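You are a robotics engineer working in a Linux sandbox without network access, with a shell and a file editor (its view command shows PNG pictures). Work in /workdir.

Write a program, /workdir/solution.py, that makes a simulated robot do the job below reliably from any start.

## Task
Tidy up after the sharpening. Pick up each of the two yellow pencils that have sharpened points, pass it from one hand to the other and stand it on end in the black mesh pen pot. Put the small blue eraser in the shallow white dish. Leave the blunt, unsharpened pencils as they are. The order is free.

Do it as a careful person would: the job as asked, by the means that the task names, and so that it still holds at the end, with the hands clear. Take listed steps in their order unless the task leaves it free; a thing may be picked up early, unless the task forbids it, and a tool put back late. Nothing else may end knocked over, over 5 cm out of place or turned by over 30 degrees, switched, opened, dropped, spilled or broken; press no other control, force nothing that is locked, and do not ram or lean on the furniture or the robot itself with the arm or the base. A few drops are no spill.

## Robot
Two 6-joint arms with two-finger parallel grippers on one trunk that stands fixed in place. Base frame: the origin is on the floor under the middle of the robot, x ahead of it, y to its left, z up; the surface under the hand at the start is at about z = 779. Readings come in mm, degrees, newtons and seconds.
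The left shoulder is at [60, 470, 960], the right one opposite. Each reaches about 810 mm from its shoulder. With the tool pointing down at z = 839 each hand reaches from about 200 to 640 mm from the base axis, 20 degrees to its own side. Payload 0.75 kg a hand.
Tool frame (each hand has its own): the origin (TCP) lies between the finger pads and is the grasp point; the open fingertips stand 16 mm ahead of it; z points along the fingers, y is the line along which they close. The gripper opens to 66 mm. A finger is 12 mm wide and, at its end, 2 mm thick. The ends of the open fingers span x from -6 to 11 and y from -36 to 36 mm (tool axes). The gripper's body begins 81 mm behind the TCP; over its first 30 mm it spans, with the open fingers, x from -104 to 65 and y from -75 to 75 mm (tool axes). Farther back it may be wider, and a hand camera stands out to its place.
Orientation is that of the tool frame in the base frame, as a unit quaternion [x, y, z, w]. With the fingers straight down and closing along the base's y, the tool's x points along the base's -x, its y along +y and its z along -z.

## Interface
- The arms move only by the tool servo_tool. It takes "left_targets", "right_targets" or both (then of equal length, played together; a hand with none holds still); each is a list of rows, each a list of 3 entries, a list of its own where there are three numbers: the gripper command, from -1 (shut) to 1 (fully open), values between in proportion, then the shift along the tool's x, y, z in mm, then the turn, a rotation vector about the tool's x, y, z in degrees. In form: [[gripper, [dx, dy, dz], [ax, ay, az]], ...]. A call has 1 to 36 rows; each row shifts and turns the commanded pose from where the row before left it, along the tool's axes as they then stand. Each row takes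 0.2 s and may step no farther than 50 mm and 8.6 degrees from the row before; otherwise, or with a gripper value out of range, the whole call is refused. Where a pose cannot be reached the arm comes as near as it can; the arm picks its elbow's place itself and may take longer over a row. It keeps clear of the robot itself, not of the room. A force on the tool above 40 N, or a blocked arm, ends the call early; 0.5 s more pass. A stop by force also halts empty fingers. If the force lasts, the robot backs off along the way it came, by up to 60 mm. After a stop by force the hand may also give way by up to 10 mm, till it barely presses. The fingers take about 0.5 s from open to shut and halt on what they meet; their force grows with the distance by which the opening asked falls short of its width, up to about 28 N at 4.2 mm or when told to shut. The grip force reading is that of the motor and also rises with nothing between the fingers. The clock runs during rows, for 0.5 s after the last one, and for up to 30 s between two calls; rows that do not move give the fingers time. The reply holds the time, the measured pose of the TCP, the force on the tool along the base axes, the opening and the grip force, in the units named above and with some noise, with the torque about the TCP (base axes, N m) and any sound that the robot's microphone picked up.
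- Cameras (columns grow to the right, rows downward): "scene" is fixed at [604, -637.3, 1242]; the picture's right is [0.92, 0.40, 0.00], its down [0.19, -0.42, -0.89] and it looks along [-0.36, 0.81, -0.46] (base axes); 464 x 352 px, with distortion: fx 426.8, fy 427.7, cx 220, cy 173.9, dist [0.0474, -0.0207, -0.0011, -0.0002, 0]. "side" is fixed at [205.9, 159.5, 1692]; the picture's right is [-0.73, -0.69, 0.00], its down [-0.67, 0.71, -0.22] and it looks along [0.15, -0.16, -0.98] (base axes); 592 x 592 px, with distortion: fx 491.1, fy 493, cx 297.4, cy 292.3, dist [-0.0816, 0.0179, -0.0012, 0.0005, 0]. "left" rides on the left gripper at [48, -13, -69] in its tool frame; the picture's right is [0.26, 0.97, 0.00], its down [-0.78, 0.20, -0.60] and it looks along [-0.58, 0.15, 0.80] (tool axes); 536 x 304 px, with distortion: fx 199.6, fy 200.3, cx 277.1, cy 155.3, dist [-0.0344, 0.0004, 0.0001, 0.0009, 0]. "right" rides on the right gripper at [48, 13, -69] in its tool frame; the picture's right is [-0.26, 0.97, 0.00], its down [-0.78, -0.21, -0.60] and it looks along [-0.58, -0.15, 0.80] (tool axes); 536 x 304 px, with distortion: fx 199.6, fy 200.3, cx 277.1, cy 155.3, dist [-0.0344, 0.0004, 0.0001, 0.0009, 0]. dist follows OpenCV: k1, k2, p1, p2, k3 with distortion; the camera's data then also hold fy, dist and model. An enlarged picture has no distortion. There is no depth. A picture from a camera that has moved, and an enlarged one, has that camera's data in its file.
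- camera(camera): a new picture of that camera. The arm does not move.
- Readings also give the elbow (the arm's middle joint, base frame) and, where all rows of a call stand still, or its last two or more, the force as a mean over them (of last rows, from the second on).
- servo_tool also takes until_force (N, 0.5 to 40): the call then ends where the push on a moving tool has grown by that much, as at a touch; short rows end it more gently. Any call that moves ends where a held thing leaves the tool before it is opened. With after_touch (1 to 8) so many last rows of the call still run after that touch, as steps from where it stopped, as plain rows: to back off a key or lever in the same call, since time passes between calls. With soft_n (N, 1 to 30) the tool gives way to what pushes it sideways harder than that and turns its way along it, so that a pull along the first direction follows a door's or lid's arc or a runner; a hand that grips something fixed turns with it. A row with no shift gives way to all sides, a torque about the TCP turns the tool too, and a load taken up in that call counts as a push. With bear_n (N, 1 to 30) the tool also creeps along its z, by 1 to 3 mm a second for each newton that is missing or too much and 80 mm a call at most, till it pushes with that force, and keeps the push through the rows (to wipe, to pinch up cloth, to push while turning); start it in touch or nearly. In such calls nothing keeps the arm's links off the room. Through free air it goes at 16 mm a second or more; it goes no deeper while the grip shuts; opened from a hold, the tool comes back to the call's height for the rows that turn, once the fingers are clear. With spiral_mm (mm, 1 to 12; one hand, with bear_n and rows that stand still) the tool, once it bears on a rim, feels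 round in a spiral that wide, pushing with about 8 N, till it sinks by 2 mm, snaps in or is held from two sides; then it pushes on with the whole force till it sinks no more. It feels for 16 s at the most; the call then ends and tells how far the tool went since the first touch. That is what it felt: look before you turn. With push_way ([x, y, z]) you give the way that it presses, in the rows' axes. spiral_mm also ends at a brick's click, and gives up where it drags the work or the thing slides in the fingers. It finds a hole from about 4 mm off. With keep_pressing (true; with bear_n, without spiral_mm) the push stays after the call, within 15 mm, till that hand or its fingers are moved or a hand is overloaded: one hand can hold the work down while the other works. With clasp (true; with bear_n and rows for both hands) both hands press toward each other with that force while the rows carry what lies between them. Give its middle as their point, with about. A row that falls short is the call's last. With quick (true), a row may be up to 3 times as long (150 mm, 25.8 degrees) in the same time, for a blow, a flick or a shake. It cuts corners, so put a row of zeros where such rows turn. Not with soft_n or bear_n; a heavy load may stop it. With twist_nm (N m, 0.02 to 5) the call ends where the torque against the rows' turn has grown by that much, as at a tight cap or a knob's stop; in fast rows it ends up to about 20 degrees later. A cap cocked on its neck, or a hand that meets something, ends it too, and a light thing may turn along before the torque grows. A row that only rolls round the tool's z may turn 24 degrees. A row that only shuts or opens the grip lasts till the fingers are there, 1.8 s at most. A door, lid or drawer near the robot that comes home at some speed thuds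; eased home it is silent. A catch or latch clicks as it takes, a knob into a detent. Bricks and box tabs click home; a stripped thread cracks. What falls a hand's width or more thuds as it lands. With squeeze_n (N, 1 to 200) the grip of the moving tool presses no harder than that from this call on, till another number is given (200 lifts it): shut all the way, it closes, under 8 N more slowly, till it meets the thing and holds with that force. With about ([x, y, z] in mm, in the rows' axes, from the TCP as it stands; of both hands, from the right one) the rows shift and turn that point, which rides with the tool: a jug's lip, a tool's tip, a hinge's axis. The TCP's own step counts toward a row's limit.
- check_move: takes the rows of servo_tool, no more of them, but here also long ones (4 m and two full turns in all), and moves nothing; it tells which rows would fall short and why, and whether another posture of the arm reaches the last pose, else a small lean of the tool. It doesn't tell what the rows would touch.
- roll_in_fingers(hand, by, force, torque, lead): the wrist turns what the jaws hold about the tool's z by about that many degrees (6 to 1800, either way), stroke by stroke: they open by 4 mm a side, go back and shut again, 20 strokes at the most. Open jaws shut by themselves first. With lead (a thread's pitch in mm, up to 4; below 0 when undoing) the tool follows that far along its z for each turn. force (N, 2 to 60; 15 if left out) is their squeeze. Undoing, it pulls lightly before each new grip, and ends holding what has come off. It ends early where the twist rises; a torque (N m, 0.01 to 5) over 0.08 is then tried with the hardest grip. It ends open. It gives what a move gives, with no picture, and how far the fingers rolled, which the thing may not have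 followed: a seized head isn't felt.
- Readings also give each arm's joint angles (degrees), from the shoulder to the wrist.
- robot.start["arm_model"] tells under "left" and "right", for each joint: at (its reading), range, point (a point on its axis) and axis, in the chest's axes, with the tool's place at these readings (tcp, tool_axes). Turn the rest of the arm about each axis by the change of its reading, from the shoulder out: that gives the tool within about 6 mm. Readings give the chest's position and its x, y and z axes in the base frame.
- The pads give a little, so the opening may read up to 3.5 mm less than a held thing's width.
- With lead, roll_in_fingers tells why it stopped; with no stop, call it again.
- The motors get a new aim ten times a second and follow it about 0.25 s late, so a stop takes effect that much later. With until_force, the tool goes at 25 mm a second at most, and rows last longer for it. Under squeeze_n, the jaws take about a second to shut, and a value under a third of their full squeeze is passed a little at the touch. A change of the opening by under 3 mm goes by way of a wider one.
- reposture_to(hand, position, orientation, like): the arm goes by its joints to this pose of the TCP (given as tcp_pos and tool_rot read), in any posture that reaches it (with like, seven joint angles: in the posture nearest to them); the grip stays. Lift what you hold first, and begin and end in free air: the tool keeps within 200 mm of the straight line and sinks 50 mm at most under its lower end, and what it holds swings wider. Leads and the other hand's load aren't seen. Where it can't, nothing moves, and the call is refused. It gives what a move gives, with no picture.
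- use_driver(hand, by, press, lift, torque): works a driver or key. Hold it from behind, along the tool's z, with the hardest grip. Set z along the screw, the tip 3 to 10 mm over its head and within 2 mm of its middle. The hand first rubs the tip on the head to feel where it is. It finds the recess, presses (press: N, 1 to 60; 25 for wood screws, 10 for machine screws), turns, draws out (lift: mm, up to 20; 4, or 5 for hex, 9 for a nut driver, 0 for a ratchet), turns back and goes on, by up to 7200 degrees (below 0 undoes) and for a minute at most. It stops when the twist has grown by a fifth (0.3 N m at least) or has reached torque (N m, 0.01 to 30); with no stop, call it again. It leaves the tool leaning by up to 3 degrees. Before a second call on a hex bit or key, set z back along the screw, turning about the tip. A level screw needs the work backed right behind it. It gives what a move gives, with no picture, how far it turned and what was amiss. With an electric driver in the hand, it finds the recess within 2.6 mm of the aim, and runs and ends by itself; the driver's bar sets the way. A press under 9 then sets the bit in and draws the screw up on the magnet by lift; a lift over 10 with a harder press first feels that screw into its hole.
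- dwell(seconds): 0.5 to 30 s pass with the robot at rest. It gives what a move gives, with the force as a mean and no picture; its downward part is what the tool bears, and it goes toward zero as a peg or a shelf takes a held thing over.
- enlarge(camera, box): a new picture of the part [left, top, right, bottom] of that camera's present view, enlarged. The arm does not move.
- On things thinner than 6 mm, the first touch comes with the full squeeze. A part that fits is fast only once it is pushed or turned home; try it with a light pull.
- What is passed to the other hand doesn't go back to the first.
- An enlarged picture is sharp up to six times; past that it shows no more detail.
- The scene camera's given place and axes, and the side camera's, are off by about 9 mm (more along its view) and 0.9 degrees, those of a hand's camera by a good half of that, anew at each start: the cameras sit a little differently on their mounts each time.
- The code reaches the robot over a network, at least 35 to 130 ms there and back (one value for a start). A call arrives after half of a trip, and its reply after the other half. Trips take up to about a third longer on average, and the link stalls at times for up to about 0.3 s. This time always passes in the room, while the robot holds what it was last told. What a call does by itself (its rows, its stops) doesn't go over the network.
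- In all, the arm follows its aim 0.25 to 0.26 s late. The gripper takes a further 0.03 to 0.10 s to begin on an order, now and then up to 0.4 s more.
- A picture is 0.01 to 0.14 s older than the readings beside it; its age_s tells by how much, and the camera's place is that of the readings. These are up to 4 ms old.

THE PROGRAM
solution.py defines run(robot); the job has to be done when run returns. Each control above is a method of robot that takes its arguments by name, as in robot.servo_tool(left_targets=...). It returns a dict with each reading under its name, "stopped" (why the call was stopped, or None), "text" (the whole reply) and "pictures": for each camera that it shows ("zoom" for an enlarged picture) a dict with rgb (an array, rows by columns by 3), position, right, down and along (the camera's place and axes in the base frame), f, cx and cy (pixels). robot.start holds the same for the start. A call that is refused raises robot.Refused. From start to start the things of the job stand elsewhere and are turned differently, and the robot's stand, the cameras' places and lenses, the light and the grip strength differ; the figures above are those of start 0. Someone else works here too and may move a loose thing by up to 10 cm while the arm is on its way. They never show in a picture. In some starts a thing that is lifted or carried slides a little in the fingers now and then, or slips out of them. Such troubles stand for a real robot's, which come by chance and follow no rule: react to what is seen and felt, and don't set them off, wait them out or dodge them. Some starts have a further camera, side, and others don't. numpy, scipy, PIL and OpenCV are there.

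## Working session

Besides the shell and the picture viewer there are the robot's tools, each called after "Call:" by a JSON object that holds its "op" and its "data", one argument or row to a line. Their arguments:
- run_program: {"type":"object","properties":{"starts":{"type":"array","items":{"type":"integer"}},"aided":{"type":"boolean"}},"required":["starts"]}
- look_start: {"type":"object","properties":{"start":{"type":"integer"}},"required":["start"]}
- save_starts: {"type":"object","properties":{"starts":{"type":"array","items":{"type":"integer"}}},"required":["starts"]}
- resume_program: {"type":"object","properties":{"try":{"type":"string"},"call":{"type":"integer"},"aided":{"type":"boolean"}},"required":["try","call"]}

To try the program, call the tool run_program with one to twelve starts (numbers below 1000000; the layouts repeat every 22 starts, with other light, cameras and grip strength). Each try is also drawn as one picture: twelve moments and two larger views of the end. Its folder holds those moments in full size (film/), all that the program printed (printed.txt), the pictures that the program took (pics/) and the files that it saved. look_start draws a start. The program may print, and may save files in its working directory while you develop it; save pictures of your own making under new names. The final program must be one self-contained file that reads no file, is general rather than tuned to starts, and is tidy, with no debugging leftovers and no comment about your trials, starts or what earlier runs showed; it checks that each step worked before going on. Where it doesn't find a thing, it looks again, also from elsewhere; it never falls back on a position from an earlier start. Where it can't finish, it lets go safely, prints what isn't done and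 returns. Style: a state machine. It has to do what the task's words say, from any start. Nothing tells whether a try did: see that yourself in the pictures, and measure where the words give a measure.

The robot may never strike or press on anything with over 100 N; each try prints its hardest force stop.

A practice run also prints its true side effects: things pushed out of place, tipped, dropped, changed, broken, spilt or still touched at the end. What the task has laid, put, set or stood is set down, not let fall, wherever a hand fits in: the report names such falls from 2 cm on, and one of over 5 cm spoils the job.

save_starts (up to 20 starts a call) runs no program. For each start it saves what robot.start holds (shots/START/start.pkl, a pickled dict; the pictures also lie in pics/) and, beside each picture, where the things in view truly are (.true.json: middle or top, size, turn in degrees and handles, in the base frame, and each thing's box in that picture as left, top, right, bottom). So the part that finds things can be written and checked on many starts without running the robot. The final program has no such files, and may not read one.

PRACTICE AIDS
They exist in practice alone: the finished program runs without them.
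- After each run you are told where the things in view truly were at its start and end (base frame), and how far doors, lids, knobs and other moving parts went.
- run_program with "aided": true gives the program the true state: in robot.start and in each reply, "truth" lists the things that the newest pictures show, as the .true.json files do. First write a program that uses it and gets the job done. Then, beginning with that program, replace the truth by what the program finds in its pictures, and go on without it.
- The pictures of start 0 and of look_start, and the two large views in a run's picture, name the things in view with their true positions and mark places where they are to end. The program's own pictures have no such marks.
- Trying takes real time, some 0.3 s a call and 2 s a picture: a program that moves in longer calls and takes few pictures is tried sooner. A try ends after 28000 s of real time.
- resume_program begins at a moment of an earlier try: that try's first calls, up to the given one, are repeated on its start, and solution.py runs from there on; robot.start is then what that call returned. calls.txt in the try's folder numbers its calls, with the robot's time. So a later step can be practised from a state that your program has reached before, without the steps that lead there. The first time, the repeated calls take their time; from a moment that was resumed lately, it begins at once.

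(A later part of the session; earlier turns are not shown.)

Call:
{"op": "run_program", "data": {
  "starts": [0,1,2,3,4,5,6,7],
  "aided": true
}}

```text
start 0: the program ran to its end; ended at 507 s after 355 calls; force stops 0; side effects: none; picture: runs/020_start0/film.png
truly, at the start (base frame, mm): sharpened pencil middle [460.0, -30.0, 789.0], turned 180.0 degrees; pen pot top [468.0, 184.0, 764.0], turned 6.0 degrees; sharpened pencil middle [459.0, -105.0, 789.0], turned -174.0 degrees; small block eraser middle [487.0, -200.0, 789.0], turned -22.0 degrees; eraser dish middle [266.0, 133.0, 770.0], turned 114.0 degrees; small block eraser middle [287.0, 121.0, 768.0], turned 126.0 degrees; small block eraser middle [271.0, 157.0, 768.0], turned 117.0 degrees; small block eraser middle [261.0, 109.0, 768.0], turned 108.0 degrees; pen pot middle [468.0, 184.0, 809.0], turned 6.0 degrees; electric pencil sharpener middle [323.0, 341.0, 840.0], turned -96.0 degrees; small barrel plug middle [314.0, 287.0, 781.0], turned -6.0 degrees; shavings bin middle [310.0, 353.0, 859.0], turned -96.0 degrees; steel ruler middle [303.0, -121.0, 780.0], turned -90.0 degrees; extension cord middle [384.0, 331.0, 710.0]; sticky note middle [500.0, -152.0, 785.0], turned -84.0 degrees; sharpener lead middle [398.0, 422.0, 771.0]
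truly, at the end (base frame, mm): sharpened pencil middle [480.0, 166.0, 843.0], turned 151.0 degrees; pen pot top [468.0, 184.0, 764.0], turned 6.0 degrees; sharpened pencil middle [486.0, 175.0, 841.0], turned 150.0 degrees; small block eraser middle [247.0, 141.0, 768.0], turned -64.0 degrees; eraser dish middle [266.0, 131.0, 770.0], turned 115.0 degrees; electric pencil sharpener middle [323.0, 341.0, 840.0], turned -96.0 degrees; small barrel plug middle [314.0, 287.0, 781.0], turned -6.0 degrees; small block eraser middle [272.0, 156.0, 768.0], turned 117.0 degrees; steel ruler middle [303.0, -121.0, 780.0], turned -90.0 degrees; small block eraser middle [288.0, 119.0, 768.0], turned 127.0 degrees; small block eraser middle [261.0, 107.0, 768.0], turned 109.0 degrees; pen pot middle [468.0, 184.0, 809.0], turned 6.0 degrees; sharpener lead middle [398.0, 422.0, 771.0]; sticky note middle [502.0, -150.0, 785.0], turned -84.0 degrees; extension cord middle [384.0, 331.0, 710.0]; square work board middle [513.0, -149.0, 782.0], turned -90.0 degrees
PICK_PENCIL: the right arm was stopped: the held thing left the tool
RECOVER: the pencil is not in the right hand
PICK_ERASER: the eraser is not where it was

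start 1: the program ran to its end; ended at 1059 s after 809 calls; force stops 0; side effects: none; picture: runs/020_start1/film.png
truly, at the start (base frame, mm): sharpened pencil middle [510.0, -30.0, 789.0], turned 180.0 degrees; pen pot top [641.0, 85.0, 764.0], turned -130.0 degrees; sharpened pencil middle [509.0, -105.0, 789.0], turned -174.0 degrees; small block eraser middle [495.0, -246.0, 789.0], turned 109.0 degrees; eraser dish middle [371.0, 191.0, 770.0], turned -10.0 degrees; steel ruler middle [353.0, -121.0, 780.0], turned -90.0 degrees; small block eraser middle [349.0, 180.0, 768.0], turned 2.0 degrees; small block eraser middle [354.0, 209.0, 768.0], turned -16.0 degrees; small block eraser middle [388.0, 173.0, 768.0], turned -7.0 degrees; electric pencil sharpener middle [373.0, 341.0, 840.0], turned -96.0 degrees; shavings bin middle [360.0, 353.0, 859.0], turned -96.0 degrees; small barrel plug middle [364.0, 287.0, 781.0], turned -6.0 degrees; sticky note middle [550.0, -152.0, 785.0], turned -84.0 degrees; square work board middle [562.0, -151.0, 782.0], turned -89.0 degrees; extension cord middle [434.0, 331.0, 710.0]; pen pot middle [641.0, 85.0, 809.0], turned -130.0 degrees
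truly, at the end (base frame, mm): sharpened pencil middle [656.0, 71.0, 842.0], turned 155.0 degrees; pen pot top [641.0, 85.0, 764.0], turned -130.0 degrees; sharpened pencil middle [660.0, 80.0, 842.0], turned 156.0 degrees; small block eraser middle [459.0, -23.0, 789.0], turned -20.0 degrees; eraser dish middle [371.0, 191.0, 770.0], turned -10.0 degrees; electric pencil sharpener middle [373.0, 341.0, 840.0], turned -96.0 degrees; small barrel plug middle [364.0, 287.0, 781.0], turned -6.0 degrees; small block eraser middle [354.0, 209.0, 768.0], turned -16.0 degrees; small block eraser middle [349.0, 180.0, 768.0], turned 2.0 degrees; steel ruler middle [353.0, -121.0, 780.0], turned -90.0 degrees; small block eraser middle [388.0, 173.0, 768.0], turned -7.0 degrees; sharpener lead middle [448.0, 422.0, 771.0]; extension cord middle [434.0, 331.0, 710.0]; sticky note middle [558.0, -145.0, 785.0], turned -84.0 degrees; square work board middle [569.0, -144.0, 782.0], turned -89.0 degrees; thick black cable middle [334.0, -531.0, 753.0]
PASS_PENCIL: the right arm was stopped: the held thing left the tool
RECOVER: the pencil is not in the right hand
PICK_ERASER: the fingers did not come down round the thing
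PICK_ERASER: the fingers did not come down round the thing
PICK_ERASER: the fingers did not come down round the thing
PICK_ERASER: the fingers did not come down round the thing
PICK_ERASER: the fingers did not come down round the thing
PICK_ERASER: the fingers did not come down round the thing
PICK_ERASER: the fingers did not come down round the thing
PICK_ERASER: the fingers did not come down round the thing
Not done: the blue eraser is not seen in the dish.

start 2: the program ran to its end; ended at 527 s after 348 calls; force stops 0; side effects: none; picture: runs/020_start2/film.png
truly, at the start (base frame, mm): sharpened pencil middle [510.0, -30.0, 789.0], turned 180.0 degrees; pen pot top [496.0, 141.0, 764.0], turned 162.0 degrees; sharpened pencil middle [509.0, -105.0, 789.0], turned -174.0 degrees; small block eraser middle [526.0, -203.0, 789.0], turned 133.0 degrees; eraser dish middle [341.0, 180.0, 770.0], turned 13.0 degrees; electric pencil sharpener middle [373.0, 341.0, 840.0], turned -96.0 degrees; small block eraser middle [364.0, 170.0, 768.0], turned 16.0 degrees; small barrel plug middle [364.0, 287.0, 781.0], turned -6.0 degrees; small block eraser middle [318.0, 190.0, 768.0], turned 7.0 degrees; small block eraser middle [325.0, 161.0, 768.0], turned 25.0 degrees; pen pot middle [496.0, 141.0, 809.0], turned 162.0 degrees; extension cord middle [434.0, 331.0, 710.0]; steel ruler middle [353.0, -121.0, 780.0], turned -90.0 degrees; sharpener lead middle [448.0, 422.0, 771.0]; sticky note middle [550.0, -152.0, 785.0], turned -84.0 degrees; square work board middle [561.0, -151.0, 782.0], turned -89.0 degrees
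truly, at the end (base frame, mm): sharpened pencil middle [509.0, 124.0, 842.0], turned 145.0 degrees; pen pot top [496.0, 141.0, 764.0], turned 162.0 degrees; sharpened pencil middle [516.0, 136.0, 842.0], turned 147.0 degrees; small block eraser middle [364.0, 193.0, 768.0], turned -166.0 degrees; eraser dish middle [343.0, 177.0, 770.0], turned 12.0 degrees; shavings bin middle [360.0, 353.0, 859.0], turned -96.0 degrees; electric pencil sharpener middle [373.0, 341.0, 840.0], turned -96.0 degrees; small barrel plug middle [364.0, 287.0, 781.0], turned -6.0 degrees; small block eraser middle [320.0, 188.0, 768.0], turned 6.0 degrees; small block eraser middle [327.0, 159.0, 768.0], turned 24.0 degrees; steel ruler middle [353.0, -121.0, 780.0], turned -90.0 degrees; small block eraser middle [366.0, 167.0, 768.0], turned 15.0 degrees; pen pot middle [496.0, 141.0, 809.0], turned 162.0 degrees; sharpener lead middle [448.0, 422.0, 771.0]; extension cord middle [434.0, 331.0, 710.0]; sticky note middle [550.0, -152.0, 785.0], turned -84.0 degrees
STAND_PENCIL: the left arm was stopped: the held thing left the tool
RECOVER: the pencil is not in the left hand

start 3: the program ran to its end; ended at 543 s after 360 calls; force stops 0; side effects: none; picture: runs/020_start3/film.png
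truly, at the start (base frame, mm): sharpened pencil middle [460.0, -80.0, 789.0], turned 180.0 degrees; pen pot top [486.0, 143.0, 764.0], turned 89.0 degrees; sharpened pencil middle [459.0, -155.0, 789.0], turned -174.0 degrees; small block eraser middle [457.0, -328.0, 789.0], turned -70.0 degrees; eraser dish middle [338.0, 108.0, 770.0], turned -85.0 degrees; sticky note middle [500.0, -202.0, 785.0], turned -84.0 degrees; steel ruler middle [303.0, -171.0, 780.0], turned -90.0 degrees; square work board middle [511.0, -201.0, 782.0], turned -89.0 degrees; sharpener rotor middle [323.0, 291.0, 874.0], turned to -0.0 degrees (shut 0.0, open 360.0); small block eraser middle [325.0, 87.0, 768.0], turned -82.0 degrees; small block eraser middle [322.0, 127.0, 768.0], turned -73.0 degrees; small block eraser middle [351.0, 129.0, 768.0], turned -91.0 degrees; electric pencil sharpener middle [323.0, 291.0, 840.0], turned -96.0 degrees; shavings bin middle [310.0, 303.0, 859.0], turned -96.0 degrees; small barrel plug middle [314.0, 237.0, 781.0], turned -6.0 degrees; pen pot middle [486.0, 143.0, 809.0], turned 89.0 degrees
truly, at the end (base frame, mm): sharpened pencil middle [504.0, 133.0, 841.0], turned 143.0 degrees; pen pot top [486.0, 143.0, 764.0], turned 89.0 degrees; sharpened pencil middle [498.0, 123.0, 845.0], turned -32.0 degrees; small block eraser middle [365.0, 89.0, 779.0], turned -175.0 degrees; eraser dish middle [346.0, 105.0, 770.0], turned -85.0 degrees; sharpener rotor middle [323.0, 291.0, 874.0], turned to -0.0 degrees (shut 0.0, open 360.0); shavings bin middle [310.0, 303.0, 859.0], turned -96.0 degrees; electric pencil sharpener middle [323.0, 291.0, 840.0], turned -96.0 degrees; small barrel plug middle [314.0, 237.0, 781.0], turned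 -6.0 degrees; steel ruler middle [306.0, -149.0, 780.0], turned -91.0 degrees; small block eraser middle [329.0, 124.0, 768.0], turned -73.0 degrees; small block eraser middle [358.0, 127.0, 768.0], turned -91.0 degrees; small block eraser middle [332.0, 84.0, 768.0], turned -82.0 degrees; sharpener lead middle [398.0, 372.0, 771.0]; pen pot middle [486.0, 143.0, 809.0], turned 89.0 degrees; sticky note middle [501.0, -201.0, 785.0], turned -84.0 degrees
truly, parts that move: sharpener rotor turns from 0 (shut) to 360 (open) degrees: -0 at the start, -0 to -0 on the way, -0 at the end
PASS_PENCIL: the right arm was stopped: the held thing left the tool
RECOVER: the pencil is not in the right hand

start 4: the program ran to its end; ended at 336 s after 222 calls; force stops 0; side effects: none; picture: runs/020_start4/film.png
truly, at the start (base frame, mm): sharpened pencil middle [510.0, -80.0, 789.0], turned 180.0 degrees; pen pot top [563.0, 63.0, 764.0], turned 100.0 degrees; sharpened pencil middle [509.0, -155.0, 789.0], turned -174.0 degrees; small block eraser middle [557.0, -274.0, 789.0], turned 30.0 degrees; eraser dish middle [442.0, 21.0, 770.0], turned 164.0 degrees; small block eraser middle [427.0, 41.0, 768.0], turned 167.0 degrees; small block eraser middle [465.0, 29.0, 768.0], turned 176.0 degrees; small block eraser middle [457.0, 1.0, 768.0], turned 158.0 degrees; small barrel plug middle [364.0, 237.0, 781.0], turned -6.0 degrees; electric pencil sharpener middle [373.0, 291.0, 840.0], turned -96.0 degrees; shavings bin middle [360.0, 303.0, 859.0], turned -96.0 degrees; pen pot middle [563.0, 63.0, 809.0], turned 100.0 degrees; steel ruler middle [353.0, -171.0, 780.0], turned -90.0 degrees; sticky note middle [550.0, -202.0, 785.0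], turned -84.0 degrees; square work board middle [562.0, -201.0, 782.0], turned -89.0 degrees; extension cord middle [434.0, 281.0, 710.0]
truly, at the end (base frame, mm): sharpened pencil middle [572.0, 45.0, 842.0], turned 133.0 degrees; pen pot top [563.0, 63.0, 764.0], turned 100.0 degrees; sharpened pencil middle [581.0, 73.0, 842.0], turned -134.0 degrees; small block eraser middle [420.0, 15.0, 768.0], turned -17.0 degrees; eraser dish middle [443.0, 20.0, 770.0], turned 164.0 degrees; electric pencil sharpener middle [373.0, 291.0, 840.0], turned -96.0 degrees; small barrel plug middle [364.0, 237.0, 781.0], turned -6.0 degrees; steel ruler middle [353.0, -171.0, 780.0], turned -90.0 degrees; sharpener lead middle [448.0, 372.0, 771.0]; extension cord middle [434.0, 281.0, 710.0]; small block eraser middle [428.0, 40.0, 768.0], turned 167.0 degrees; sticky note middle [550.0, -202.0, 785.0], turned -84.0 degrees; square work board middle [562.0, -201.0, 782.0], turned -89.0 degrees; small block eraser middle [466.0, 29.0, 768.0], turned 176.0 degrees; small block eraser middle [458.0, 1.0, 768.0], turned 158.0 degrees; pen pot middle [563.0, 63.0, 809.0], turned 100.0 degrees
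STAND_PENCIL: the left arm was stopped: the held thing left the tool
RECOVER: the pencil is not in the left hand

start 5: the program ran to its end; ended at 392 s after 263 calls; force stops 0; side effects: none; picture: runs/020_start5/film.png
truly, at the start (base frame, mm): sharpened pencil middle [460.0, -30.0, 789.0], turned -180.0 degrees; pen pot top [598.0, 128.0, 764.0], turned -74.0 degrees; sharpened pencil middle [459.0, -105.0, 789.0], turned -174.0 degrees; small block eraser middle [538.0, -208.0, 789.0], turned 83.0 degrees; eraser dish middle [267.0, 171.0, 770.0], turned 94.0 degrees; steel ruler middle [303.0, -121.0, 780.0], turned -90.0 degrees; small block eraser middle [283.0, 152.0, 768.0], turned 106.0 degrees; small block eraser middle [280.0, 192.0, 768.0], turned 97.0 degrees; small block eraser middle [254.0, 150.0, 768.0], turned 88.0 degrees; electric pencil sharpener middle [323.0, 341.0, 840.0], turned -96.0 degrees; small barrel plug middle [314.0, 287.0, 781.0], turned -6.0 degrees; sticky note middle [500.0, -152.0, 785.0], turned -84.0 degrees; square work board middle [512.0, -151.0, 782.0], turned -89.0 degrees; pen pot middle [598.0, 128.0, 809.0], turned -74.0 degrees; extension cord middle [384.0, 331.0, 710.0]; sharpener lead middle [398.0, 422.0, 771.0]
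truly, at the end (base frame, mm): sharpened pencil middle [611.0, 112.0, 842.0], turned 142.0 degrees; pen pot top [598.0, 128.0, 764.0], turned -74.0 degrees; sharpened pencil middle [615.0, 119.0, 841.0], turned 142.0 degrees; small block eraser middle [256.0, 193.0, 768.0], turned -88.0 degrees; eraser dish middle [269.0, 170.0, 770.0], turned 93.0 degrees; shavings bin middle [310.0, 353.0, 859.0], turned -96.0 degrees; electric pencil sharpener middle [323.0, 341.0, 840.0], turned -96.0 degrees; small barrel plug middle [314.0, 287.0, 781.0], turned -6.0 degrees; small block eraser middle [284.0, 191.0, 768.0], turned 96.0 degrees; small block eraser middle [284.0, 151.0, 768.0], turned 105.0 degrees; small block eraser middle [255.0, 149.0, 768.0], turned 87.0 degrees; steel ruler middle [303.0, -121.0, 780.0], turned -90.0 degrees; sharpener lead middle [398.0, 422.0, 771.0]; extension cord middle [384.0, 331.0, 710.0]; sticky note middle [501.0, -152.0, 785.0], turned -84.0 degrees; square work board middle [513.0, -151.0, 782.0], turned -89.0 degrees
truly, parts that move: clamp lever turns from -3 (shut) to 75 (open) degrees: -0.5 at the start, -0.5 to -0.5 on the way, -0.5 at the end
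LAY_DOWN: the right arm was stopped: the held thing left the tool
RECOVER: the eraser is not in the right hand
PICK_ERASER: the left hand cannot get there

start 6: the program ran to its end; ended at 588 s after 405 calls; force stops 0; side effects: none; picture: runs/020_start6/film.png
truly, at the start (base frame, mm): sharpened pencil middle [460.0, -80.0, 789.0], turned 180.0 degrees; pen pot top [478.0, 22.0, 764.0], turned -23.0 degrees; sharpened pencil middle [459.0, -155.0, 789.0], turned -174.0 degrees; small block eraser middle [461.0, -283.0, 789.0], turned 15.0 degrees; eraser dish middle [320.0, 92.0, 770.0], turned -95.0 degrees; small block eraser middle [336.0, 111.0, 768.0], turned -101.0 degrees; small block eraser middle [307.0, 113.0, 768.0], turned -83.0 degrees; small block eraser middle [304.0, 73.0, 768.0], turned -92.0 degrees; electric pencil sharpener middle [323.0, 291.0, 840.0], turned -96.0 degrees; pen pot middle [478.0, 22.0, 809.0], turned -23.0 degrees; small barrel plug middle [314.0, 237.0, 781.0], turned -6.0 degrees; sticky note middle [500.0, -202.0, 785.0], turned -84.0 degrees; square work board middle [511.0, -201.0, 782.0], turned -89.0 degrees; steel ruler middle [303.0, -171.0, 780.0], turned -90.0 degrees; extension cord middle [384.0, 281.0, 710.0]; sharpener lead middle [398.0, 372.0, 771.0]
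truly, at the end (base frame, mm): sharpened pencil middle [494.0, 11.0, 841.0], turned 134.0 degrees; pen pot top [478.0, 22.0, 764.0], turned -23.0 degrees; sharpened pencil middle [488.0, 4.0, 842.0], turned 135.0 degrees; small block eraser middle [338.0, 64.0, 768.0], turned 83.0 degrees; eraser dish middle [321.0, 86.0, 770.0], turned -95.0 degrees; shavings bin middle [310.0, 303.0, 859.0], turned -96.0 degrees; electric pencil sharpener middle [323.0, 291.0, 840.0], turned -96.0 degrees; small barrel plug middle [314.0, 237.0, 781.0], turned -6.0 degrees; steel ruler middle [303.0, -171.0, 780.0], turned -90.0 degrees; small block eraser middle [309.0, 108.0, 768.0], turned -82.0 degrees; small block eraser middle [338.0, 108.0, 768.0], turned -101.0 degrees; sharpener lead middle [398.0, 372.0, 771.0]; small block eraser middle [305.0, 68.0, 768.0], turned -91.0 degrees; extension cord middle [384.0, 281.0, 710.0]; sticky note middle [501.0, -202.0, 785.0], turned -84.0 degrees; square work board middle [513.0, -201.0, 782.0], turned -89.0 degrees
PICK_ERASER: the eraser is not where it was
PICK_ERASER: the left hand cannot get there
PLACE_ERASER: the left arm was stopped: the held thing left the tool
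RECOVER: the eraser is not in the left hand

start 7: the program ran to its end; ended at 342 s after 224 calls; force stops 0; side effects: none; picture: runs/020_start7/film.png
truly, at the start (base frame, mm): sharpened pencil middle [460.0, -80.0, 789.0], turned 180.0 degrees; pen pot top [519.0, 107.0, 764.0], turned -144.0 degrees; sharpened pencil middle [459.0, -155.0, 789.0], turned -174.0 degrees; small block eraser middle [490.0, -291.0, 789.0], turned -113.0 degrees; eraser dish middle [360.0, 108.0, 770.0], turned -174.0 degrees; steel ruler middle [303.0, -171.0, 780.0], turned -90.0 degrees; sticky note middle [500.0, -202.0, 785.0], turned -84.0 degrees; electric pencil sharpener middle [323.0, 291.0, 840.0], turned -96.0 degrees; small block eraser middle [339.0, 120.0, 768.0], turned -171.0 degrees; shavings bin middle [310.0, 303.0, 859.0], turned -96.0 degrees; small block eraser middle [378.0, 125.0, 768.0], turned -162.0 degrees; square work board middle [511.0, -201.0, 782.0], turned -89.0 degrees; small block eraser middle [382.0, 96.0, 768.0], turned -180.0 degrees; small barrel plug middle [314.0, 237.0, 781.0], turned -6.0 degrees; pen pot middle [519.0, 107.0, 809.0], turned -144.0 degrees; extension cord middle [384.0, 281.0, 710.0]
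truly, at the end (base frame, mm): sharpened pencil middle [529.0, 88.0, 842.0], turned 137.0 degrees; pen pot top [519.0, 107.0, 764.0], turned -144.0 degrees; sharpened pencil middle [538.0, 99.0, 841.0], turned 146.0 degrees; small block eraser middle [345.0, 91.0, 768.0], turned -174.0 degrees; eraser dish middle [362.0, 106.0, 770.0], turned -173.0 degrees; shavings bin middle [310.0, 303.0, 859.0], turned -96.0 degrees; electric pencil sharpener middle [323.0, 291.0, 840.0], turned -96.0 degrees; small barrel plug middle [314.0, 237.0, 781.0], turned -6.0 degrees; steel ruler middle [303.0, -171.0, 780.0], turned -90.0 degrees; small block eraser middle [340.0, 118.0, 768.0], turned -170.0 degrees; small block eraser middle [380.0, 122.0, 768.0], turned -161.0 degrees; sharpener lead middle [398.0, 372.0, 771.0]; small block eraser middle [383.0, 93.0, 768.0], turned -179.0 degrees; sticky note middle [501.0, -201.0, 785.0], turned -84.0 degrees; extension cord middle [384.0, 281.0, 710.0]; square work board middle [512.0, -200.0, 782.0], turned -90.0 degrees
STAND_PENCIL: the left arm was stopped: the held thing left the tool
RECOVER: the pencil is not in the left hand
```

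```bash
cd /workdir && grep -E "EVENT" runs/020_*/notes.txt | cut -c1-200; echo; awk '/== LAY_DOWN/{p=1} p' runs/020_start1/notes.txt | cut -c1-220 | head -50; echo; awk '/== PLACE_ERASER/{p=1} p' runs/020_start3/notes.txt | cut -c1-220 | head -40; cat sv2.py td.py
```

```text
runs/020_start0/notes.txt:[c0 v-1 0s] EVENT case /workdir/runs/020_start0 ('PICK_PENCIL', 1, 'right', 0, 0.6)
runs/020_start0/notes.txt:[c34 v14 51s] EVENT injected drop ('PICK_PENCIL', 1, 'right', 0, 0.6) [418.2, -18.8, 864.9] None
runs/020_start0/notes.txt:[c35 v14 54s] EVENT the held thing left the tool None
runs/020_start1/notes.txt:[c0 v-1 0s] EVENT case /workdir/runs/020_start1 ('PASS_PENCIL', 1, 'right', 0, 0.4)
runs/020_start1/notes.txt:[c29 v11 43s] EVENT injected drop ('PASS_PENCIL', 1, 'right', 0, 0.4) [469.1, -25.6, 909.4] None
runs/020_start1/notes.txt:[c30 v11 46s] EVENT the held thing left the tool thud
runs/020_start2/notes.txt:[c0 v-1 0s] EVENT case /workdir/runs/020_start2 ('STAND_PENCIL', 1, 'left', 0, 0.4)
runs/020_start2/notes.txt:[c66 v20 91s] EVENT injected drop ('STAND_PENCIL', 1, 'left', 0, 0.4) [486.9, 1.7, 1074.0] None
runs/020_start2/notes.txt:[c67 v20 95s] EVENT the held thing left the tool thud
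runs/020_start3/notes.txt:[c0 v-1 0s] EVENT case /workdir/runs/020_start3 ('PASS_PENCIL', 2, 'right', 0, 0.8)
runs/020_start3/notes.txt:[c97 v29 139s] EVENT injected drop ('PASS_PENCIL', 2, 'right', 0, 0.8) [426.3, -59.0, 920.3] None
runs/020_start3/notes.txt:[c98 v29 146s] EVENT the held thing left the tool thud
runs/020_start4/notes.txt:[c0 v-1 0s] EVENT case /workdir/runs/020_start4 ('STAND_PENCIL', 2, 'left', 0, 0.7)
runs/020_start4/notes.txt:[c119 v34 174s] EVENT injected drop ('STAND_PENCIL', 2, 'left', 0, 0.7) [582.0, 42.0, 1043.9] None
runs/020_start4/notes.txt:[c120 v34 178s] EVENT the held thing left the tool thud
runs/020_start5/notes.txt:[c0 v-1 0s] EVENT case /workdir/runs/020_start5 ('LAY_DOWN', 1, 'right', 0, 0.5)
runs/020_start5/notes.txt:[c171 v52 249s] EVENT injected drop ('LAY_DOWN', 1, 'right', 0, 0.5) [476.2, -107.6, 847.9] None
runs/020_start5/notes.txt:[c172 v52 256s] EVENT the held thing left the tool None
runs/020_start6/notes.txt:[c0 v-1 0s] EVENT case /workdir/runs/020_start6 ('PLACE_ERASER', 1, 'left', 0, 0.5)
runs/020_start6/notes.txt:[c318 v71 467s] EVENT injected drop ('PLACE_ERASER', 1, 'left', 0, 0.5) [369.9, 17.6, 911.8] None
runs/020_start6/notes.txt:[c319 v71 472s] EVENT the held thing left the tool thud
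runs/020_start7/notes.txt:[c0 v-1 0s] EVENT case /workdir/runs/020_start7 ('STAND_PENCIL', 2, 'left', 1, 0.2)
runs/020_start7/notes.txt:[c127 v41 189s] EVENT injected drop ('STAND_PENCIL', 2, 'left', 1, 0.2) [541.1, 107.1, 1023.8] None
runs/020_start7/notes.txt:[c128 v41 192s] EVENT the held thing left the tool thud

[c786 v106 1020s] == LAY_DOWN
[c786 v106 1020s] grip pose ((21.675642660382643), ([452.84, -24.16, 793.36]), -20, 24)
[c804 v106 1048s] touch [-1.9 -2.1 -4.2 -1.3 -4.6 -2.9 -1.3 -0.1  0.1] 10.5
[c809 v106 1058s] == CHOOSE
[c809 v106 1058s] == FINISH
[c809 v106 1058s] PRINT Not done: the blue eraser is not seen in the dish.

[c336 v68 502s] == PLACE_ERASER
[c336 v68 502s] grip pose ((-14.540929979878747), ([360.06, 105.22, 769.5 ]), (364.375), 15)
[c338 v68 507s] eraser ends [-15.5  17.5] [ 3.48 -0.   11.93]
[c338 v69 507s] dish 2.19 [ 7.25  1.5  -2.  ] 0.0
[c341 v69 513s] eraser ends [-16.  18.] [ 2.49 -0.   11.99]
[c341 v70 513s] dish 1.94 [-4.75 -4.75 -3.  ] -0.5
[c343 v70 516s] eraser ends [-17.5  15.5] [ 1.49 -0.   12.05]
[c343 v71 516s] dish 2.04 [-0.75 -1.25 -2.  ] -0.5
[c348 v71 522s] eraser ends [-16.   16.5] [ 2.49  0.   11.99]
[c348 v72 522s] dish 1.98 [ 1.  -2.  -1.5] 0.5
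[c354 v72 532s] touch [-3.8 -2.3 -1.8 -0.1 -0.1] 23.4
[c357 v72 536s] == CHECK_DISH
[c359 v73 540s] dish scores 1.48 0.87
[c359 v73 540s] inspect dish left [345.06 123.22 772.05] Sighting(score=0.8733348250389099, pos=([352.  , 120.26, 772.04]), yaw=(94.6875)) True
[c359 v73 540s] eraser in dish [(([-22.8 , -20.61,  -9.  ]), 0.8637592941522598)]
[c359 v73 540s] == CHOOSE
[c359 v73 540s] == FINISH
"""python sv2.py cols scale RUN:[views] ..."""
import sys; from sv import *
ims=[]
for a in sys.argv[3:]:
    run,ks=a.split(':'); V,_=load(run)
    for k in eval(ks):
        if k>=len(V): continue
        v=V[k]; im=bgr(255*(v.raw/255.)**0.7)
        for p in v.marks: cv2.circle(im,tuple(np.round(np.clip(p,-999,1999)).astype(int).tolist()),3,(255,0,255),1)
        if im.shape[1]!=536: f=min(340/im.shape[1],304/im.shape[0]); im=cv2.resize(im,None,fx=f,fy=f,interpolation=cv2.INTER_AREA)
        else: im=im[:,110:450]
        im=np.ascontiguousarray(im); cv2.putText(im,run.split('start')[1]+':'+str(k),(3,16),0,0.6,(0,200,0),2); ims.append(im)
cv2.imwrite('/workdir/v/a.png',mont(ims,int(sys.argv[1]),float(sys.argv[2])))
import sys,pickle,glob,numpy as np
from scipy.spatial.transform import Rotation as Ro
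from base import *
np.set_printoptions(precision=1,suppress=True,linewidth=200)
def replay(run):
    D=pickle.load(open(f'/workdir/runs/{run}/dev.pkl','rb')); s=int(run.split('start')[1])
    st=D.get('start') or pickle.load(open(f'/workdir/shots/{s}/start.pkl','rb'))
    C={h:[np.array(st[h+'_tcp_pos'],float),Ro.from_quat(st[h+'_tool_rot']).as_matrix()] for h in('left','right')}
    ch={h:Chain(st,h) for h in C}; out=[]
    for i,(n,kw,r) in enumerate(D['log']):
        if n!='servo_tool': continue
        h='left' if 'left_targets' in kw else 'right'
        for g,d,a in kw[h+'_targets']:
            C[h][0]=C[h][0]+C[h][1]@d; C[h][1]=C[h][1]@turn(a)
        p=np.array(r[h+'_tcp_pos']); R=Ro.from_quat(r[h+'_tool_rot']).as_matrix()
        if r['stopped']: C[h]=[p,R]
        qc=ch[h].solve(*C[h],0.0); q=ch[h].solve(p,R,0.0)
        out.append(dict(i=i+1,h=h,n=len(kw[h+'_targets']),cmd=C[h][0].copy(),p=p,q=q,qc=qc,F=np.array(r.get(h+'_mean force',r[h+'_wrist_force'])),gap=r[h+'_finger_gap'],r=r,R=R))
    return out
if __name__=='__main__':
    O=replay(sys.argv[1])
    for a,b in eval(sys.argv[2]):
        for o in O:
            if a<=o['i']<=b: print(o['i'],o['h'][0],o['n'],'p',o['p'],'p-cmd',o['p']-o['cmd'],'F',o['F'],'q',np.array2string(o['q'][[1,2,4]],precision=2) if o['q'] is not None else None,'lag',np.array2string((o['qc']-o['q'])[[1,2,4]],precision=2) if o['qc'] is not None and o['q'] is not None else None,o['gap'])
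        print()
```

```bash
cd /workdir && awk '/== PICK_ERASER/{p=1} p' runs/020_start1/notes.txt | cut -c1-220 | head -48; python sv2.py 5 0.9 "020_start3:[69,70,71,72,73]"; cp v/a.png v/b.png; python td.py 020_start3 "[(340,357)]"
```

```text
[c222 v50 324s] == PICK_ERASER
[c224 v52 324s] leads [(0.74, [494.0, -268.0])]
[c226 v53 328s] inspect blue eraser right [ 494.02 -267.58  789.5 ] Sighting(score=0.7356654107570648, pos=([ 499.05, -242.18,  789.5 ]), yaw=108.43494987487793) True
[c226 v53 328s] grip pose (2.7005209341908807, ([ 499.05, -242.18,  789.5 ]), 108.43494987487793, 3)
[c249 v55 357s] touch [-3.  -3.1 -2.8 -3.1 -3.1 -2.2 -0.2 -0.3] 15.8
[c251 v56 358s] straddle [ 493.75 -234.95  790.52] [7.51 0.97 0.47]
[c264 v56 373s] touch [-2.8 -2.8 -3.  -2.6 -1.6 -0.2 -0.1] 16.1
[c266 v57 375s] straddle [ 493.17 -231.45  790.36] [10.3   0.9   1.25]
[c278 v57 389s] touch [-2.5 -2.7 -2.6 -3.2 -0.6 -0.2] 14.0
[c280 v58 390s] straddle [ 491.9  -231.69  790.68] [10.49 -0.8  -0.89]
[c285 v58 397s] PRINT PICK_ERASER: the fingers did not come down round the thing
[c285 v58 397s] == RECOVER
[c289 v58 406s] == CHOOSE
[c289 v58 406s] == PICK_ERASER
[c291 v59 409s] inspect blue eraser right [ 499.05 -242.18  789.5 ] Sighting(score=0.7422904670238495, pos=([ 499.95, -240.89,  789.5 ]), yaw=108.4349479675293) True
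[c291 v59 409s] grip pose (2.6977155987414636, ([ 499.95, -240.89,  789.5 ]), 108.4349479675293, 3)
[c314 v61 437s] touch [-4.6 -1.9 -2.9 -2.7 -2.7 -2.8 -0.2 -0.1] 14.6
[c316 v62 438s] straddle [ 492.72 -230.2   790.79] [11.61  0.3  -0.35]
[c328 v62 453s] touch [-2.1 -3.2 -3.7 -3.2 -0.2 -0.3] 12.6
[c330 v63 454s] straddle [ 491.63 -232.27  790.93] [ 9.83 -1.7   0.14]
[c342 v63 469s] touch [-2.  -3.4 -3.6 -3.1 -0.2 -0.1] 12.5
[c344 v64 470s] straddle [ 493.67 -233.26  790.78] [ 8.41 -0.4   0.06]
[c349 v64 476s] PRINT PICK_ERASER: the fingers did not come down round the thing
[c349 v64 476s] == RECOVER
[c353 v64 485s] == CHOOSE
[c353 v64 485s] == PICK_ERASER
[c355 v65 488s] inspect blue eraser right [ 499.95 -240.89  789.5 ] Sighting(score=0.7321187853813171, pos=([ 500.53, -240.39,  789.5 ]), yaw=108.4349479675293) True
[c355 v65 488s] grip pose (2.697033421132001, ([ 500.53, -240.39,  789.5 ]), 108.4349479675293, 3)
[c378 v67 517s] touch [-2.5 -3.1 -2.5 -2.9 -3.  -2.4 -0.3 -0.1] 15.2
[c380 v68 518s] straddle [ 493.35 -229.69  791.  ] [11.44  0.34  1.01]
[c392 v68 532s] touch [-3.9 -2.4 -2.8 -3.3 -0.9 -0.2] 12.5
[c394 v69 534s] straddle [ 494.44 -232.    790.64] [ 8.43 -0.02 -0.69]
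[c407 v69 549s] touch [-3.6 -2.5 -3.  -2.9 -1.  -0.2  0.1] 15.5
[c409 v70 550s] straddle [ 495.07 -232.25  790.94] [ 8.15 -0.38  0.33]
[c414 v70 557s] PRINT PICK_ERASER: the fingers did not come down round the thing
[c414 v70 557s] == RECOVER
[c418 v70 566s] == CHOOSE
[c418 v70 566s] == PICK_ERASER
[c420 v71 569s] inspect blue eraser right [ 500.53 -240.39  789.5 ] Sighting(score=0.744246318936348, pos=([ 502.25, -239.13,  789.5 ]), yaw=108.43496894836426) True
[c420 v71 569s] grip pose (2.695815904199164, ([ 502.25, -239.13,  789.5 ]), 108.43496894836426, 3)
[c443 v73 597s] touch [-3.3 -2.6 -2.9 -2.8 -3.  -2.1 -0.2  0. ] 14.6
[c445 v74 598s] straddle [ 496.42 -232.1   790.78] [7.74 0.37 1.24]
[c458 v74 614s] touch [-1.3 -2.5 -2.2 -3.1 -1.4 -0.1 -0.2] 16.4
[c460 v75 615s] straddle [ 497.19 -230.26  790.59] [ 8.76  1.06 -0.2 ]
[c472 v75 630s] touch [-3.4 -2.6 -2.8 -2.8 -0.1 -0.2] 14.3
[c474 v76 631s] straddle [ 495.8  -229.68  790.74] [ 9.69 -0.57 -0.9 ]
[c479 v76 637s] PRINT PICK_ERASER: the fingers did not come down round the thing
[c479 v76 637s] == RECOVER
340 l 3 p [366.4 105.5 857.3] p-cmd [ 0.1 -2.9  5.9] F [-1.5  0.1  4.7] q [26.72 93.49 52.94] lag [ 0.52  0.35 -0.19] 7.8
342 l 6 p [360.  100.8 822.3] p-cmd [ 2.  -1.5  6.3] F [ 2.3 -2.1  5.7] q [30.36 95.   48.29] lag [ 0.58  0.38 -0.37] 7.8
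344 l 5 p [361.2  99.5 806.9] p-cmd [ 3.1 -2.2  9.3] F [ 1.  -0.2  9.1] q [32.16 95.39 45.83] lag [ 0.95  0.34 -0.35] 7.8
345 l 3 p [361.3  99.  806.7] p-cmd [ 0.9 -3.3 10. ] F [-2.2  2.5 10. ] q [32.2  95.36 45.71] lag [ 1.18  0.03 -0.18] 7.8
346 l 3 p [361.4  99.  806.6] p-cmd [ 1.8 -5.6 12.3] F [-2.2  1.  11. ] q [32.26 95.27 45.82] lag [1.36 0.17 0.09] 7.8
347 l 3 p [361.5  99.1 806.2] p-cmd [ 2.9 -7.7 14.7] F [-0.3 -4.  12.7] q [32.24 95.38 45.58] lag [1.58 0.33 0.34] 7.8
349 l 3 p [361.4  99.  803.6] p-cmd [ 1.7 -7.2 16. ] F [-3.7  1.7 14.7] q [32.52 95.57 45.12] lag [ 1.81  0.21 -0.03] 7.8
350 l 3 p [361.5  98.8 799.8] p-cmd [ 1.8 -7.5 15.2] F [-2.9  0.4 14.5] q [33.04 95.49 44.81] lag [ 1.64  0.34 -0.11] 7.8
351 l 3 p [361.6  98.8 797.5] p-cmd [ 2.  -7.5 15.9] F [-4.4  2.4 15.8] q [33.38 95.41 44.7 ] lag [ 1.66  0.48 -0.39] 7.8
352 l 3 p [361.8  98.9 795.7] p-cmd [ 2.2 -7.5 17.1] F [-1.8 -0.4 17.5] q [33.55 95.52 44.32] lag [ 1.84  0.42 -0.4 ] 7.9
353 l 3 p [362.8  97.6 795.6] p-cmd [ 3.3 -8.9 20. ] F [-5.7  4.7 20.5] q [33.64 95.4  43.98] lag [ 2.12  0.58 -0.44] 7.9
354 l 3 p [364.   96.9 795.5] p-cmd [ 4.5 -9.6 22.9] F [-4.1  1.9 22.8] q [33.62 95.49 43.41] lag [ 2.5   0.53 -0.25] 7.9
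355 l 3 p [364.   96.5 795.5] p-cmd [ 1.5 -1.8  4. ] F [ 0.3 -1.2  7.9] q [33.62 95.49 43.3 ] lag [0.42 0.09 0.16] 7.9
356 l 2 p [363.9  96.3 795.7] p-cmd [ 1.4 -2.   4.2] F [ 1.1 -1.3  0.8] q [33.62 95.44 43.37] lag [0.42 0.14 0.09] 17.0
357 l 7 p [363.3  97.1 849.2] p-cmd [ -2.3   3.9 -15.5] F [-0.2  0.4 -9. ] q [27.71 93.73 50.77] lag [-1.56 -0.54  0.44] 17.0
```

View /workdir/v/b.png

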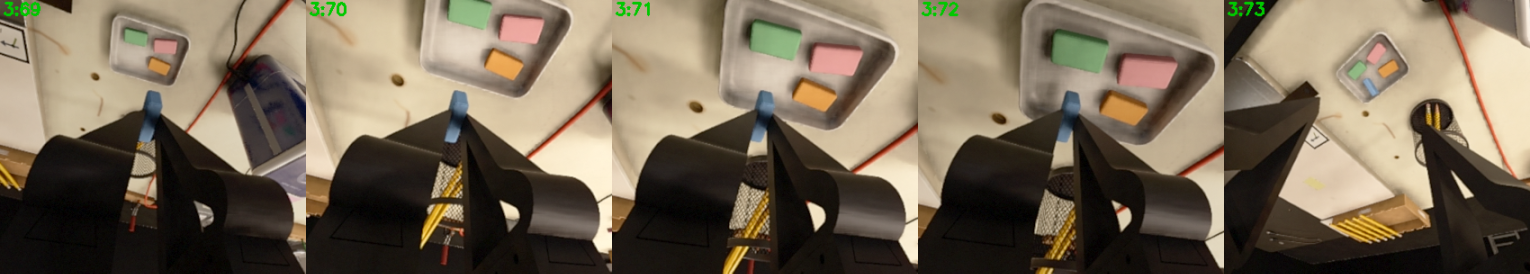

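```bash
cd /workdir && awk '/== PICK_ERASER/{p=1} p' runs/020_start3/notes.txt | cut -c1-220 | head -30; python td.py 020_start1 "[(227,280)]"; python sv2.py 5 0.9 "020_start1:[53,54,55,56,57]" "020_start3:[60,61,62,63,64,65,66,67,68]"
```

```text
[c258 v56 391s] == PICK_ERASER
[c260 v58 391s] leads [(0.93, [440.0, -373.0]), (0.92, [460.0, -322.0])]
[c262 v59 397s] inspect blue eraser right [ 439.5  -373.25  789.5 ] Sighting(score=0.9166526794433594, pos=([ 454.08, -328.12,  789.5 ]), yaw=109.44005584716797) True
[c264 v60 399s] inspect blue eraser right [ 454.08 -328.12  789.5 ] Sighting(score=0.911509171128273, pos=([ 454.63, -328.85,  789.5 ]), yaw=108.4349479675293) True
[c264 v60 399s] grip pose (2.958492424652157, ([ 454.63, -328.85,  789.5 ]), 108.4349479675293, 3)
[c279 v62 419s] touch [-4.  -2.8 -3.3 -2.8 -2.  -0.1  0. ] 20.6
[c281 v63 420s] straddle [ 455.69 -322.43  790.09] [2.62 0.49 0.33]
[c282 v63 421s] grasp right 15.8 [ 3.28  0.58 11.63] [-1.    0.    0.06]
[c283 v63 423s] == LAY_DOWN
[c283 v63 423s] grip pose (4.409975762581336, ([282.43, -39.39, 783.48]), -60, 3)
[c293 v63 444s] touch [-3.5 -2.7 -2.7 -2.1 -0.4 -0.6] 11.5
[c298 v63 457s] == CHOOSE
[c298 v63 457s] == PICK_ERASER
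[c300 v64 460s] inspect blue eraser left [282.43 -39.39 783.48] Sighting(score=0.8886273950338364, pos=([281.4 , -17.44, 783.48]), yaw=90.0) True
[c300 v64 460s] grip pose (0.8142603323458464, ([281.4 , -17.44, 783.48]), 270.0, 3)
[c320 v66 484s] touch [-3.2 -3.8 -1.8 -3.1 -2.8 -0.8 -2.4 -2.4 -3.8 -1.2 -0.1 -0.1] 16.8
[c322 v67 485s] straddle [276.99 -15.86 773.12] [-6.57  2.1   0.21]
[c332 v67 498s] touch [-1.2 -1.6 -1.4 -1.9 -2.3 -0.1 -0.1] 17.0
[c334 v68 499s] straddle [278.55 -23.8  775.97] [ 2.63  0.3  -0.03]
[c335 v68 500s] grasp left 7.8 [ 3.48 -2.47 11.93] [-1.   -0.01  0.06]
[c336 v68 502s] == PLACE_ERASER
[c336 v68 502s] grip pose ((-14.540929979878747), ([360.06, 105.22, 769.5 ]), (364.375), 15)
[c338 v68 507s] eraser ends [-15.5  17.5] [ 3.48 -0.   11.93]
[c338 v69 507s] dish 2.19 [ 7.25  1.5  -2.  ] 0.0
[c341 v69 513s] eraser ends [-16.  18.] [ 2.49 -0.   11.99]
[c341 v70 513s] dish 1.94 [-4.75 -4.75 -3.  ] -0.5
[c343 v70 516s] eraser ends [-17.5  15.5] [ 1.49 -0.   12.05]
[c343 v71 516s] dish 2.04 [-0.75 -1.25 -2.  ] -0.5
[c348 v71 522s] eraser ends [-16.   16.5] [ 2.49  0.   11.99]
[c348 v72 522s] dish 1.98 [ 1.  -2.  -1.5] 0.5
227 r 19 p [ 500.2 -236.6  860.5] p-cmd [ 3.   3.4 15.6] F [-14.9  -8.3   0.8] q [33.93 78.83 65.98] lag [ 1.63  0.26 -0.13] 43.9
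228 r 3 p [ 498.2 -237.5  859.3] p-cmd [ 5.7  5.7 16.9] F [3.7 1.5 2.8] q [33.88 79.16 66.11] lag [1.76 0.32 0.66] 43.9
229 r 3 p [ 497.3 -237.9  858.9] p-cmd [ 4.7  4.7 16. ] F [-2.7 -2.2  1.4] q [33.96 79.1  66.44] lag [1.7  0.23 0.45] 43.9
230 r 3 p [ 497.3 -237.4  858.6] p-cmd [ 3.   4.1 16.5] F [-11.3  -6.7   1.8] q [34.02 79.05 66.43] lag [ 1.65  0.42 -0.36] 43.9
232 r 6 p [ 496.  -233.7  832.6] p-cmd [ 6.9  6.4 19.6] F [3.  0.9 5.5] q [35.84 81.26 61.61] lag [ 1.78  0.89 -0.19] 43.9
233 r 3 p [ 492.7 -236.2  830.5] p-cmd [ 6.1 10.  19. ] F [1.7 1.  3.4] q [35.81 81.74 61.97] lag [1.81 0.74 0.27] 43.9
234 r 3 p [ 494.3 -237.4  828.3] p-cmd [ 5.   8.6 16.9] F [-1.8 -0.3  4. ] q [35.94 81.97 61.26] lag [1.68 0.52 0.25] 43.9
235 r 3 p [ 493.9 -237.3  829.1] p-cmd [ 3.7  4.7 14.3] F [-11.8  -6.5   0.7] q [36.07 81.56 61.96] lag [1.55 0.16 0.12] 43.9
237 r 4 p [ 493.7 -236.5  823.9] p-cmd [ 6.4  8.2 20.4] F [3.3 1.7 5.5] q [36.41 82.07 60.83] lag [ 1.89  0.9  -0.31] 43.9
238 r 3 p [ 493.8 -237.   823. ] p-cmd [ 6.8  7.4 20.1] F [2.6 1.  5.1] q [36.54 82.02 60.85] lag [ 1.76  1.04 -0.5 ] 43.9
239 r 3 p [ 492.9 -236.9  822. ] p-cmd [ 6.3  6.8 19.5] F [3.8 1.  5. ] q [36.47 82.37 60.51] lag [ 1.84  0.8  -0.34] 43.9
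240 r 3 p [ 493.9 -237.7  821.8] p-cmd [ 2.3  7.3 15.1] F [-10.9  -4.7   1.6] q [36.51 82.34 60.4 ] lag [ 1.79 -0.12  0.38] 43.9
241 r 3 p [ 494.2 -237.1  819.5] p-cmd [ 5.9  9.  19.5] F [2.6 1.6 5. ] q [36.71 82.48 59.87] lag [ 1.88  0.7  -0.05] 43.9
242 r 3 p [ 494.3 -237.1  816.5] p-cmd [ 6.3  8.6 19.5] F [2.4 1.2 5.1] q [37.02 82.56 59.49] lag [ 1.87  0.73 -0.06] 43.9
243 r 3 p [ 493.9 -237.1  813.4] p-cmd [ 6.1  8.5 19.4] F [3.5 1.7 5.6] q [37.31 82.68 59.16] lag [ 1.87  0.71 -0.13] 43.9
244 r 3 p [ 493.8 -237.4  810.6] p-cmd [ 6.   8.2 19.5] F [3.1 1.8 5.6] q [37.55 82.84 58.76] lag [ 1.93  0.64 -0.12] 43.9
245 r 3 p [ 493.6 -237.4  807.5] p-cmd [ 5.9  8.3 19.4] F [-0.4  0.1  4.7] q [37.93 82.83 58.56] lag [ 1.86  0.75 -0.32] 43.9
246 r 3 p [ 494.3 -237.2  804.4] p-cmd [ 6.7  8.5 19.3] F [1.5 0.9 5.5] q [38.27 82.86 58.03] lag [ 1.82  0.8  -0.18] 43.9
247 r 3 p [ 494.4 -237.2  802.2] p-cmd [ 6.9  8.6 20.1] F [-0.8 -0.1  6.8] q [38.51 82.89 57.75] lag [ 1.89  0.84 -0.29] 43.7
248 r 3 p [ 494.8 -237.1  802. ] p-cmd [ 7.4  8.7 22.9] F [ 3.2  1.4 11.8] q [38.45 83.06 57.4 ] lag [ 2.27  0.75 -0.32] 43.4
249 r 3 p [ 495.4 -236.8  801.7] p-cmd [ 8.1  9.1 25.6] F [-0.4 -0.5 14.6] q [38.54 82.96 57.31] lag [ 2.5   0.91 -0.61] 42.6
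250 r 3 p [ 493.7 -234.1  802.6] p-cmd [ 4.5  4.3 11.2] F [-5.7 -3.9  0.9] q [38.51 82.92 57.6 ] lag [ 0.96  0.56 -0.22] 44.0
252 r 5 p [ 493.8 -233.6  821.1] p-cmd [-1.   2.8 -2.9] F [-0.6 -0.9 -8.3] q [36.86 81.92 60.45] lag [-0.52  0.25 -0.06] 44.0
253 r 4 p [ 492.8 -237.1  818.7] p-cmd [ 6.9  7.6 19.7] F [3.6 0.7 4.4] q [36.85 82.38 60.28] lag [ 1.84  0.84 -0.18] 44.0
254 r 3 p [ 494.3 -237.6  817.9] p-cmd [ 4.8  9.2 18.3] F [-0.9  0.1  4.6] q [36.92 82.42 59.85] lag [ 1.76  0.67 -0.15] 44.0
255 r 3 p [ 493.9 -237.9  817.7] p-cmd [ 3.1  7.6 15.7] F [-14.8  -6.7   1.8] q [36.95 82.42 59.98] lag [1.74 0.13 0.17] 44.0
256 r 3 p [ 494.  -237.6  817.8] p-cmd [ 3.6  4.8 15. ] F [-10.8  -6.4   1.3] q [36.97 82.34 60.03] lag [1.71 0.01 0.18] 44.0
257 r 3 p [ 493.3 -236.9  814.9] p-cmd [ 6.9  7.  18.8] F [2.3 0.1 4.6] q [37.25 82.47 59.69] lag [ 1.74  0.84 -0.25] 44.0
258 r 3 p [ 493.1 -236.4  812.1] p-cmd [ 7.   7.1 19. ] F [ 1.1 -0.2  5.2] q [37.53 82.56 59.32] lag [ 1.75  0.86 -0.27] 44.0
259 r 3 p [ 493.2 -235.8  809.3] p-cmd [ 7.2  7.5 19.2] F [2.5 0.1 4.9] q [37.78 82.71 58.76] lag [ 1.8   0.8  -0.11] 44.0
260 r 3 p [ 493.2 -235.6  806.3] p-cmd [ 7.3  7.8 19.1] F [ 1.2 -0.3  5.2] q [38.09 82.77 58.38] lag [ 1.79  0.83 -0.12] 44.0
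261 r 3 p [ 493.6 -235.   803.7] p-cmd [ 7.8  8.4 19.5] F [3.3 1.4 5.4] q [38.41 82.76 57.98] lag [ 1.79  0.92 -0.11] 44.0
262 r 3 p [ 493.7 -235.2  802.1] p-cmd [ 8.   8.3 20.9] F [ 0.9 -0.7  7.8] q [38.57 82.8  57.77] lag [ 1.93  0.95 -0.29] 43.7
263 r 3 p [ 494.  -235.1  801.9] p-cmd [ 8.4  8.4 23.7] F [-1.8 -1.8 11.5] q [38.61 82.77 57.71] lag [ 2.21  1.06 -0.61] 43.6
264 r 3 p [ 494.7 -235.   801.8] p-cmd [ 9.2  8.6 26.6] F [ 1.4 -0.5 15.9] q [38.53 82.96 57.25] lag [ 2.61  0.93 -0.53] 43.1
265 r 3 p [ 493.2 -230.8  802.3] p-cmd [ 4.4  5.6 10. ] F [10.1  3.8  0.6] q [38.56 82.88 57.28] lag [0.81 0.61 0.01] 43.8
267 r 5 p [ 493.9 -230.9  822.5] p-cmd [-0.9  3.4 -3.4] F [ 0.3 -0.3 -8.6] q [36.59 82.13 59.87] lag [-0.5   0.11  0.28] 43.8
268 r 4 p [ 495.1 -236.7  818. ] p-cmd [ 3.   8.1 15.4] F [-16.   -7.3   1.7] q [37.28 81.71 60.49] lag [1.6  0.31 0.01] 43.8
269 r 3 p [ 495.4 -237.   817.7] p-cmd [ 7.3  7.9 18.9] F [1.5 0.7 4.3] q [37.27 81.8  60.3 ] lag [ 1.62  1.07 -0.27] 43.8
270 r 3 p [ 494.8 -237.6  815.5] p-cmd [ 6.4  9.1 17.2] F [4.5 2.6 4.8] q [37.41 82.03 60.05] lag [ 1.48  0.95 -0.05] 43.8
271 r 3 p [ 493.1 -237.   814.9] p-cmd [ 6.8  6.8 14.4] F [ 1.3 -0.1  1.2] q [37.37 82.23 60.07] lag [1.27 0.75 0.26] 43.8
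272 r 3 p [ 492.9 -236.   813.7] p-cmd [ 6.5  7.2 18.3] F [ 0.3 -0.3  4.6] q [37.51 82.23 59.89] lag [ 1.67  0.86 -0.29] 43.8
273 r 3 p [ 493.  -235.5  811.2] p-cmd [ 6.9  7.3 18.8] F [-0.1 -0.1  4.8] q [37.81 82.21 59.6 ] lag [ 1.67  0.97 -0.4 ] 43.8
274 r 3 p [ 492.8 -235.   808.5] p-cmd [ 6.9  7.7 19. ] F [ 0.6 -0.3  4.6] q [38.09 82.28 59.26] lag [ 1.69  1.   -0.45] 43.8
275 r 3 p [ 493.2 -234.7  805.9] p-cmd [ 7.4  8.  19.4] F [3.3 0.7 5.4] q [38.34 82.38 58.75] lag [ 1.74  0.99 -0.33] 43.8
276 r 3 p [ 493.1 -234.9  802.7] p-cmd [ 7.3  7.9 19.2] F [1.8 0.6 5. ] q [38.73 82.35 58.55] lag [ 1.66  1.1  -0.52] 43.8
277 r 3 p [ 493.7 -234.5  802.1] p-cmd [ 8.   8.3 21.6] F [ 0.6 -0.8  8.8] q [38.76 82.43 58.19] lag [ 1.94  1.1  -0.54] 43.6
278 r 3 p [ 494.2 -234.3  801.9] p-cmd [ 8.6  8.6 24.4] F [ 2.1 -0.3 13.6] q [38.78 82.43 58.  ] lag [ 2.23  1.16 -0.74] 43.1
279 r 3 p [ 492.1 -231.3  802.8] p-cmd [ 4.2  4.7 10.6] F [-4.  -2.7  0.2] q [38.73 82.44 58.28] lag [ 0.87  0.61 -0.23] 44.0
```

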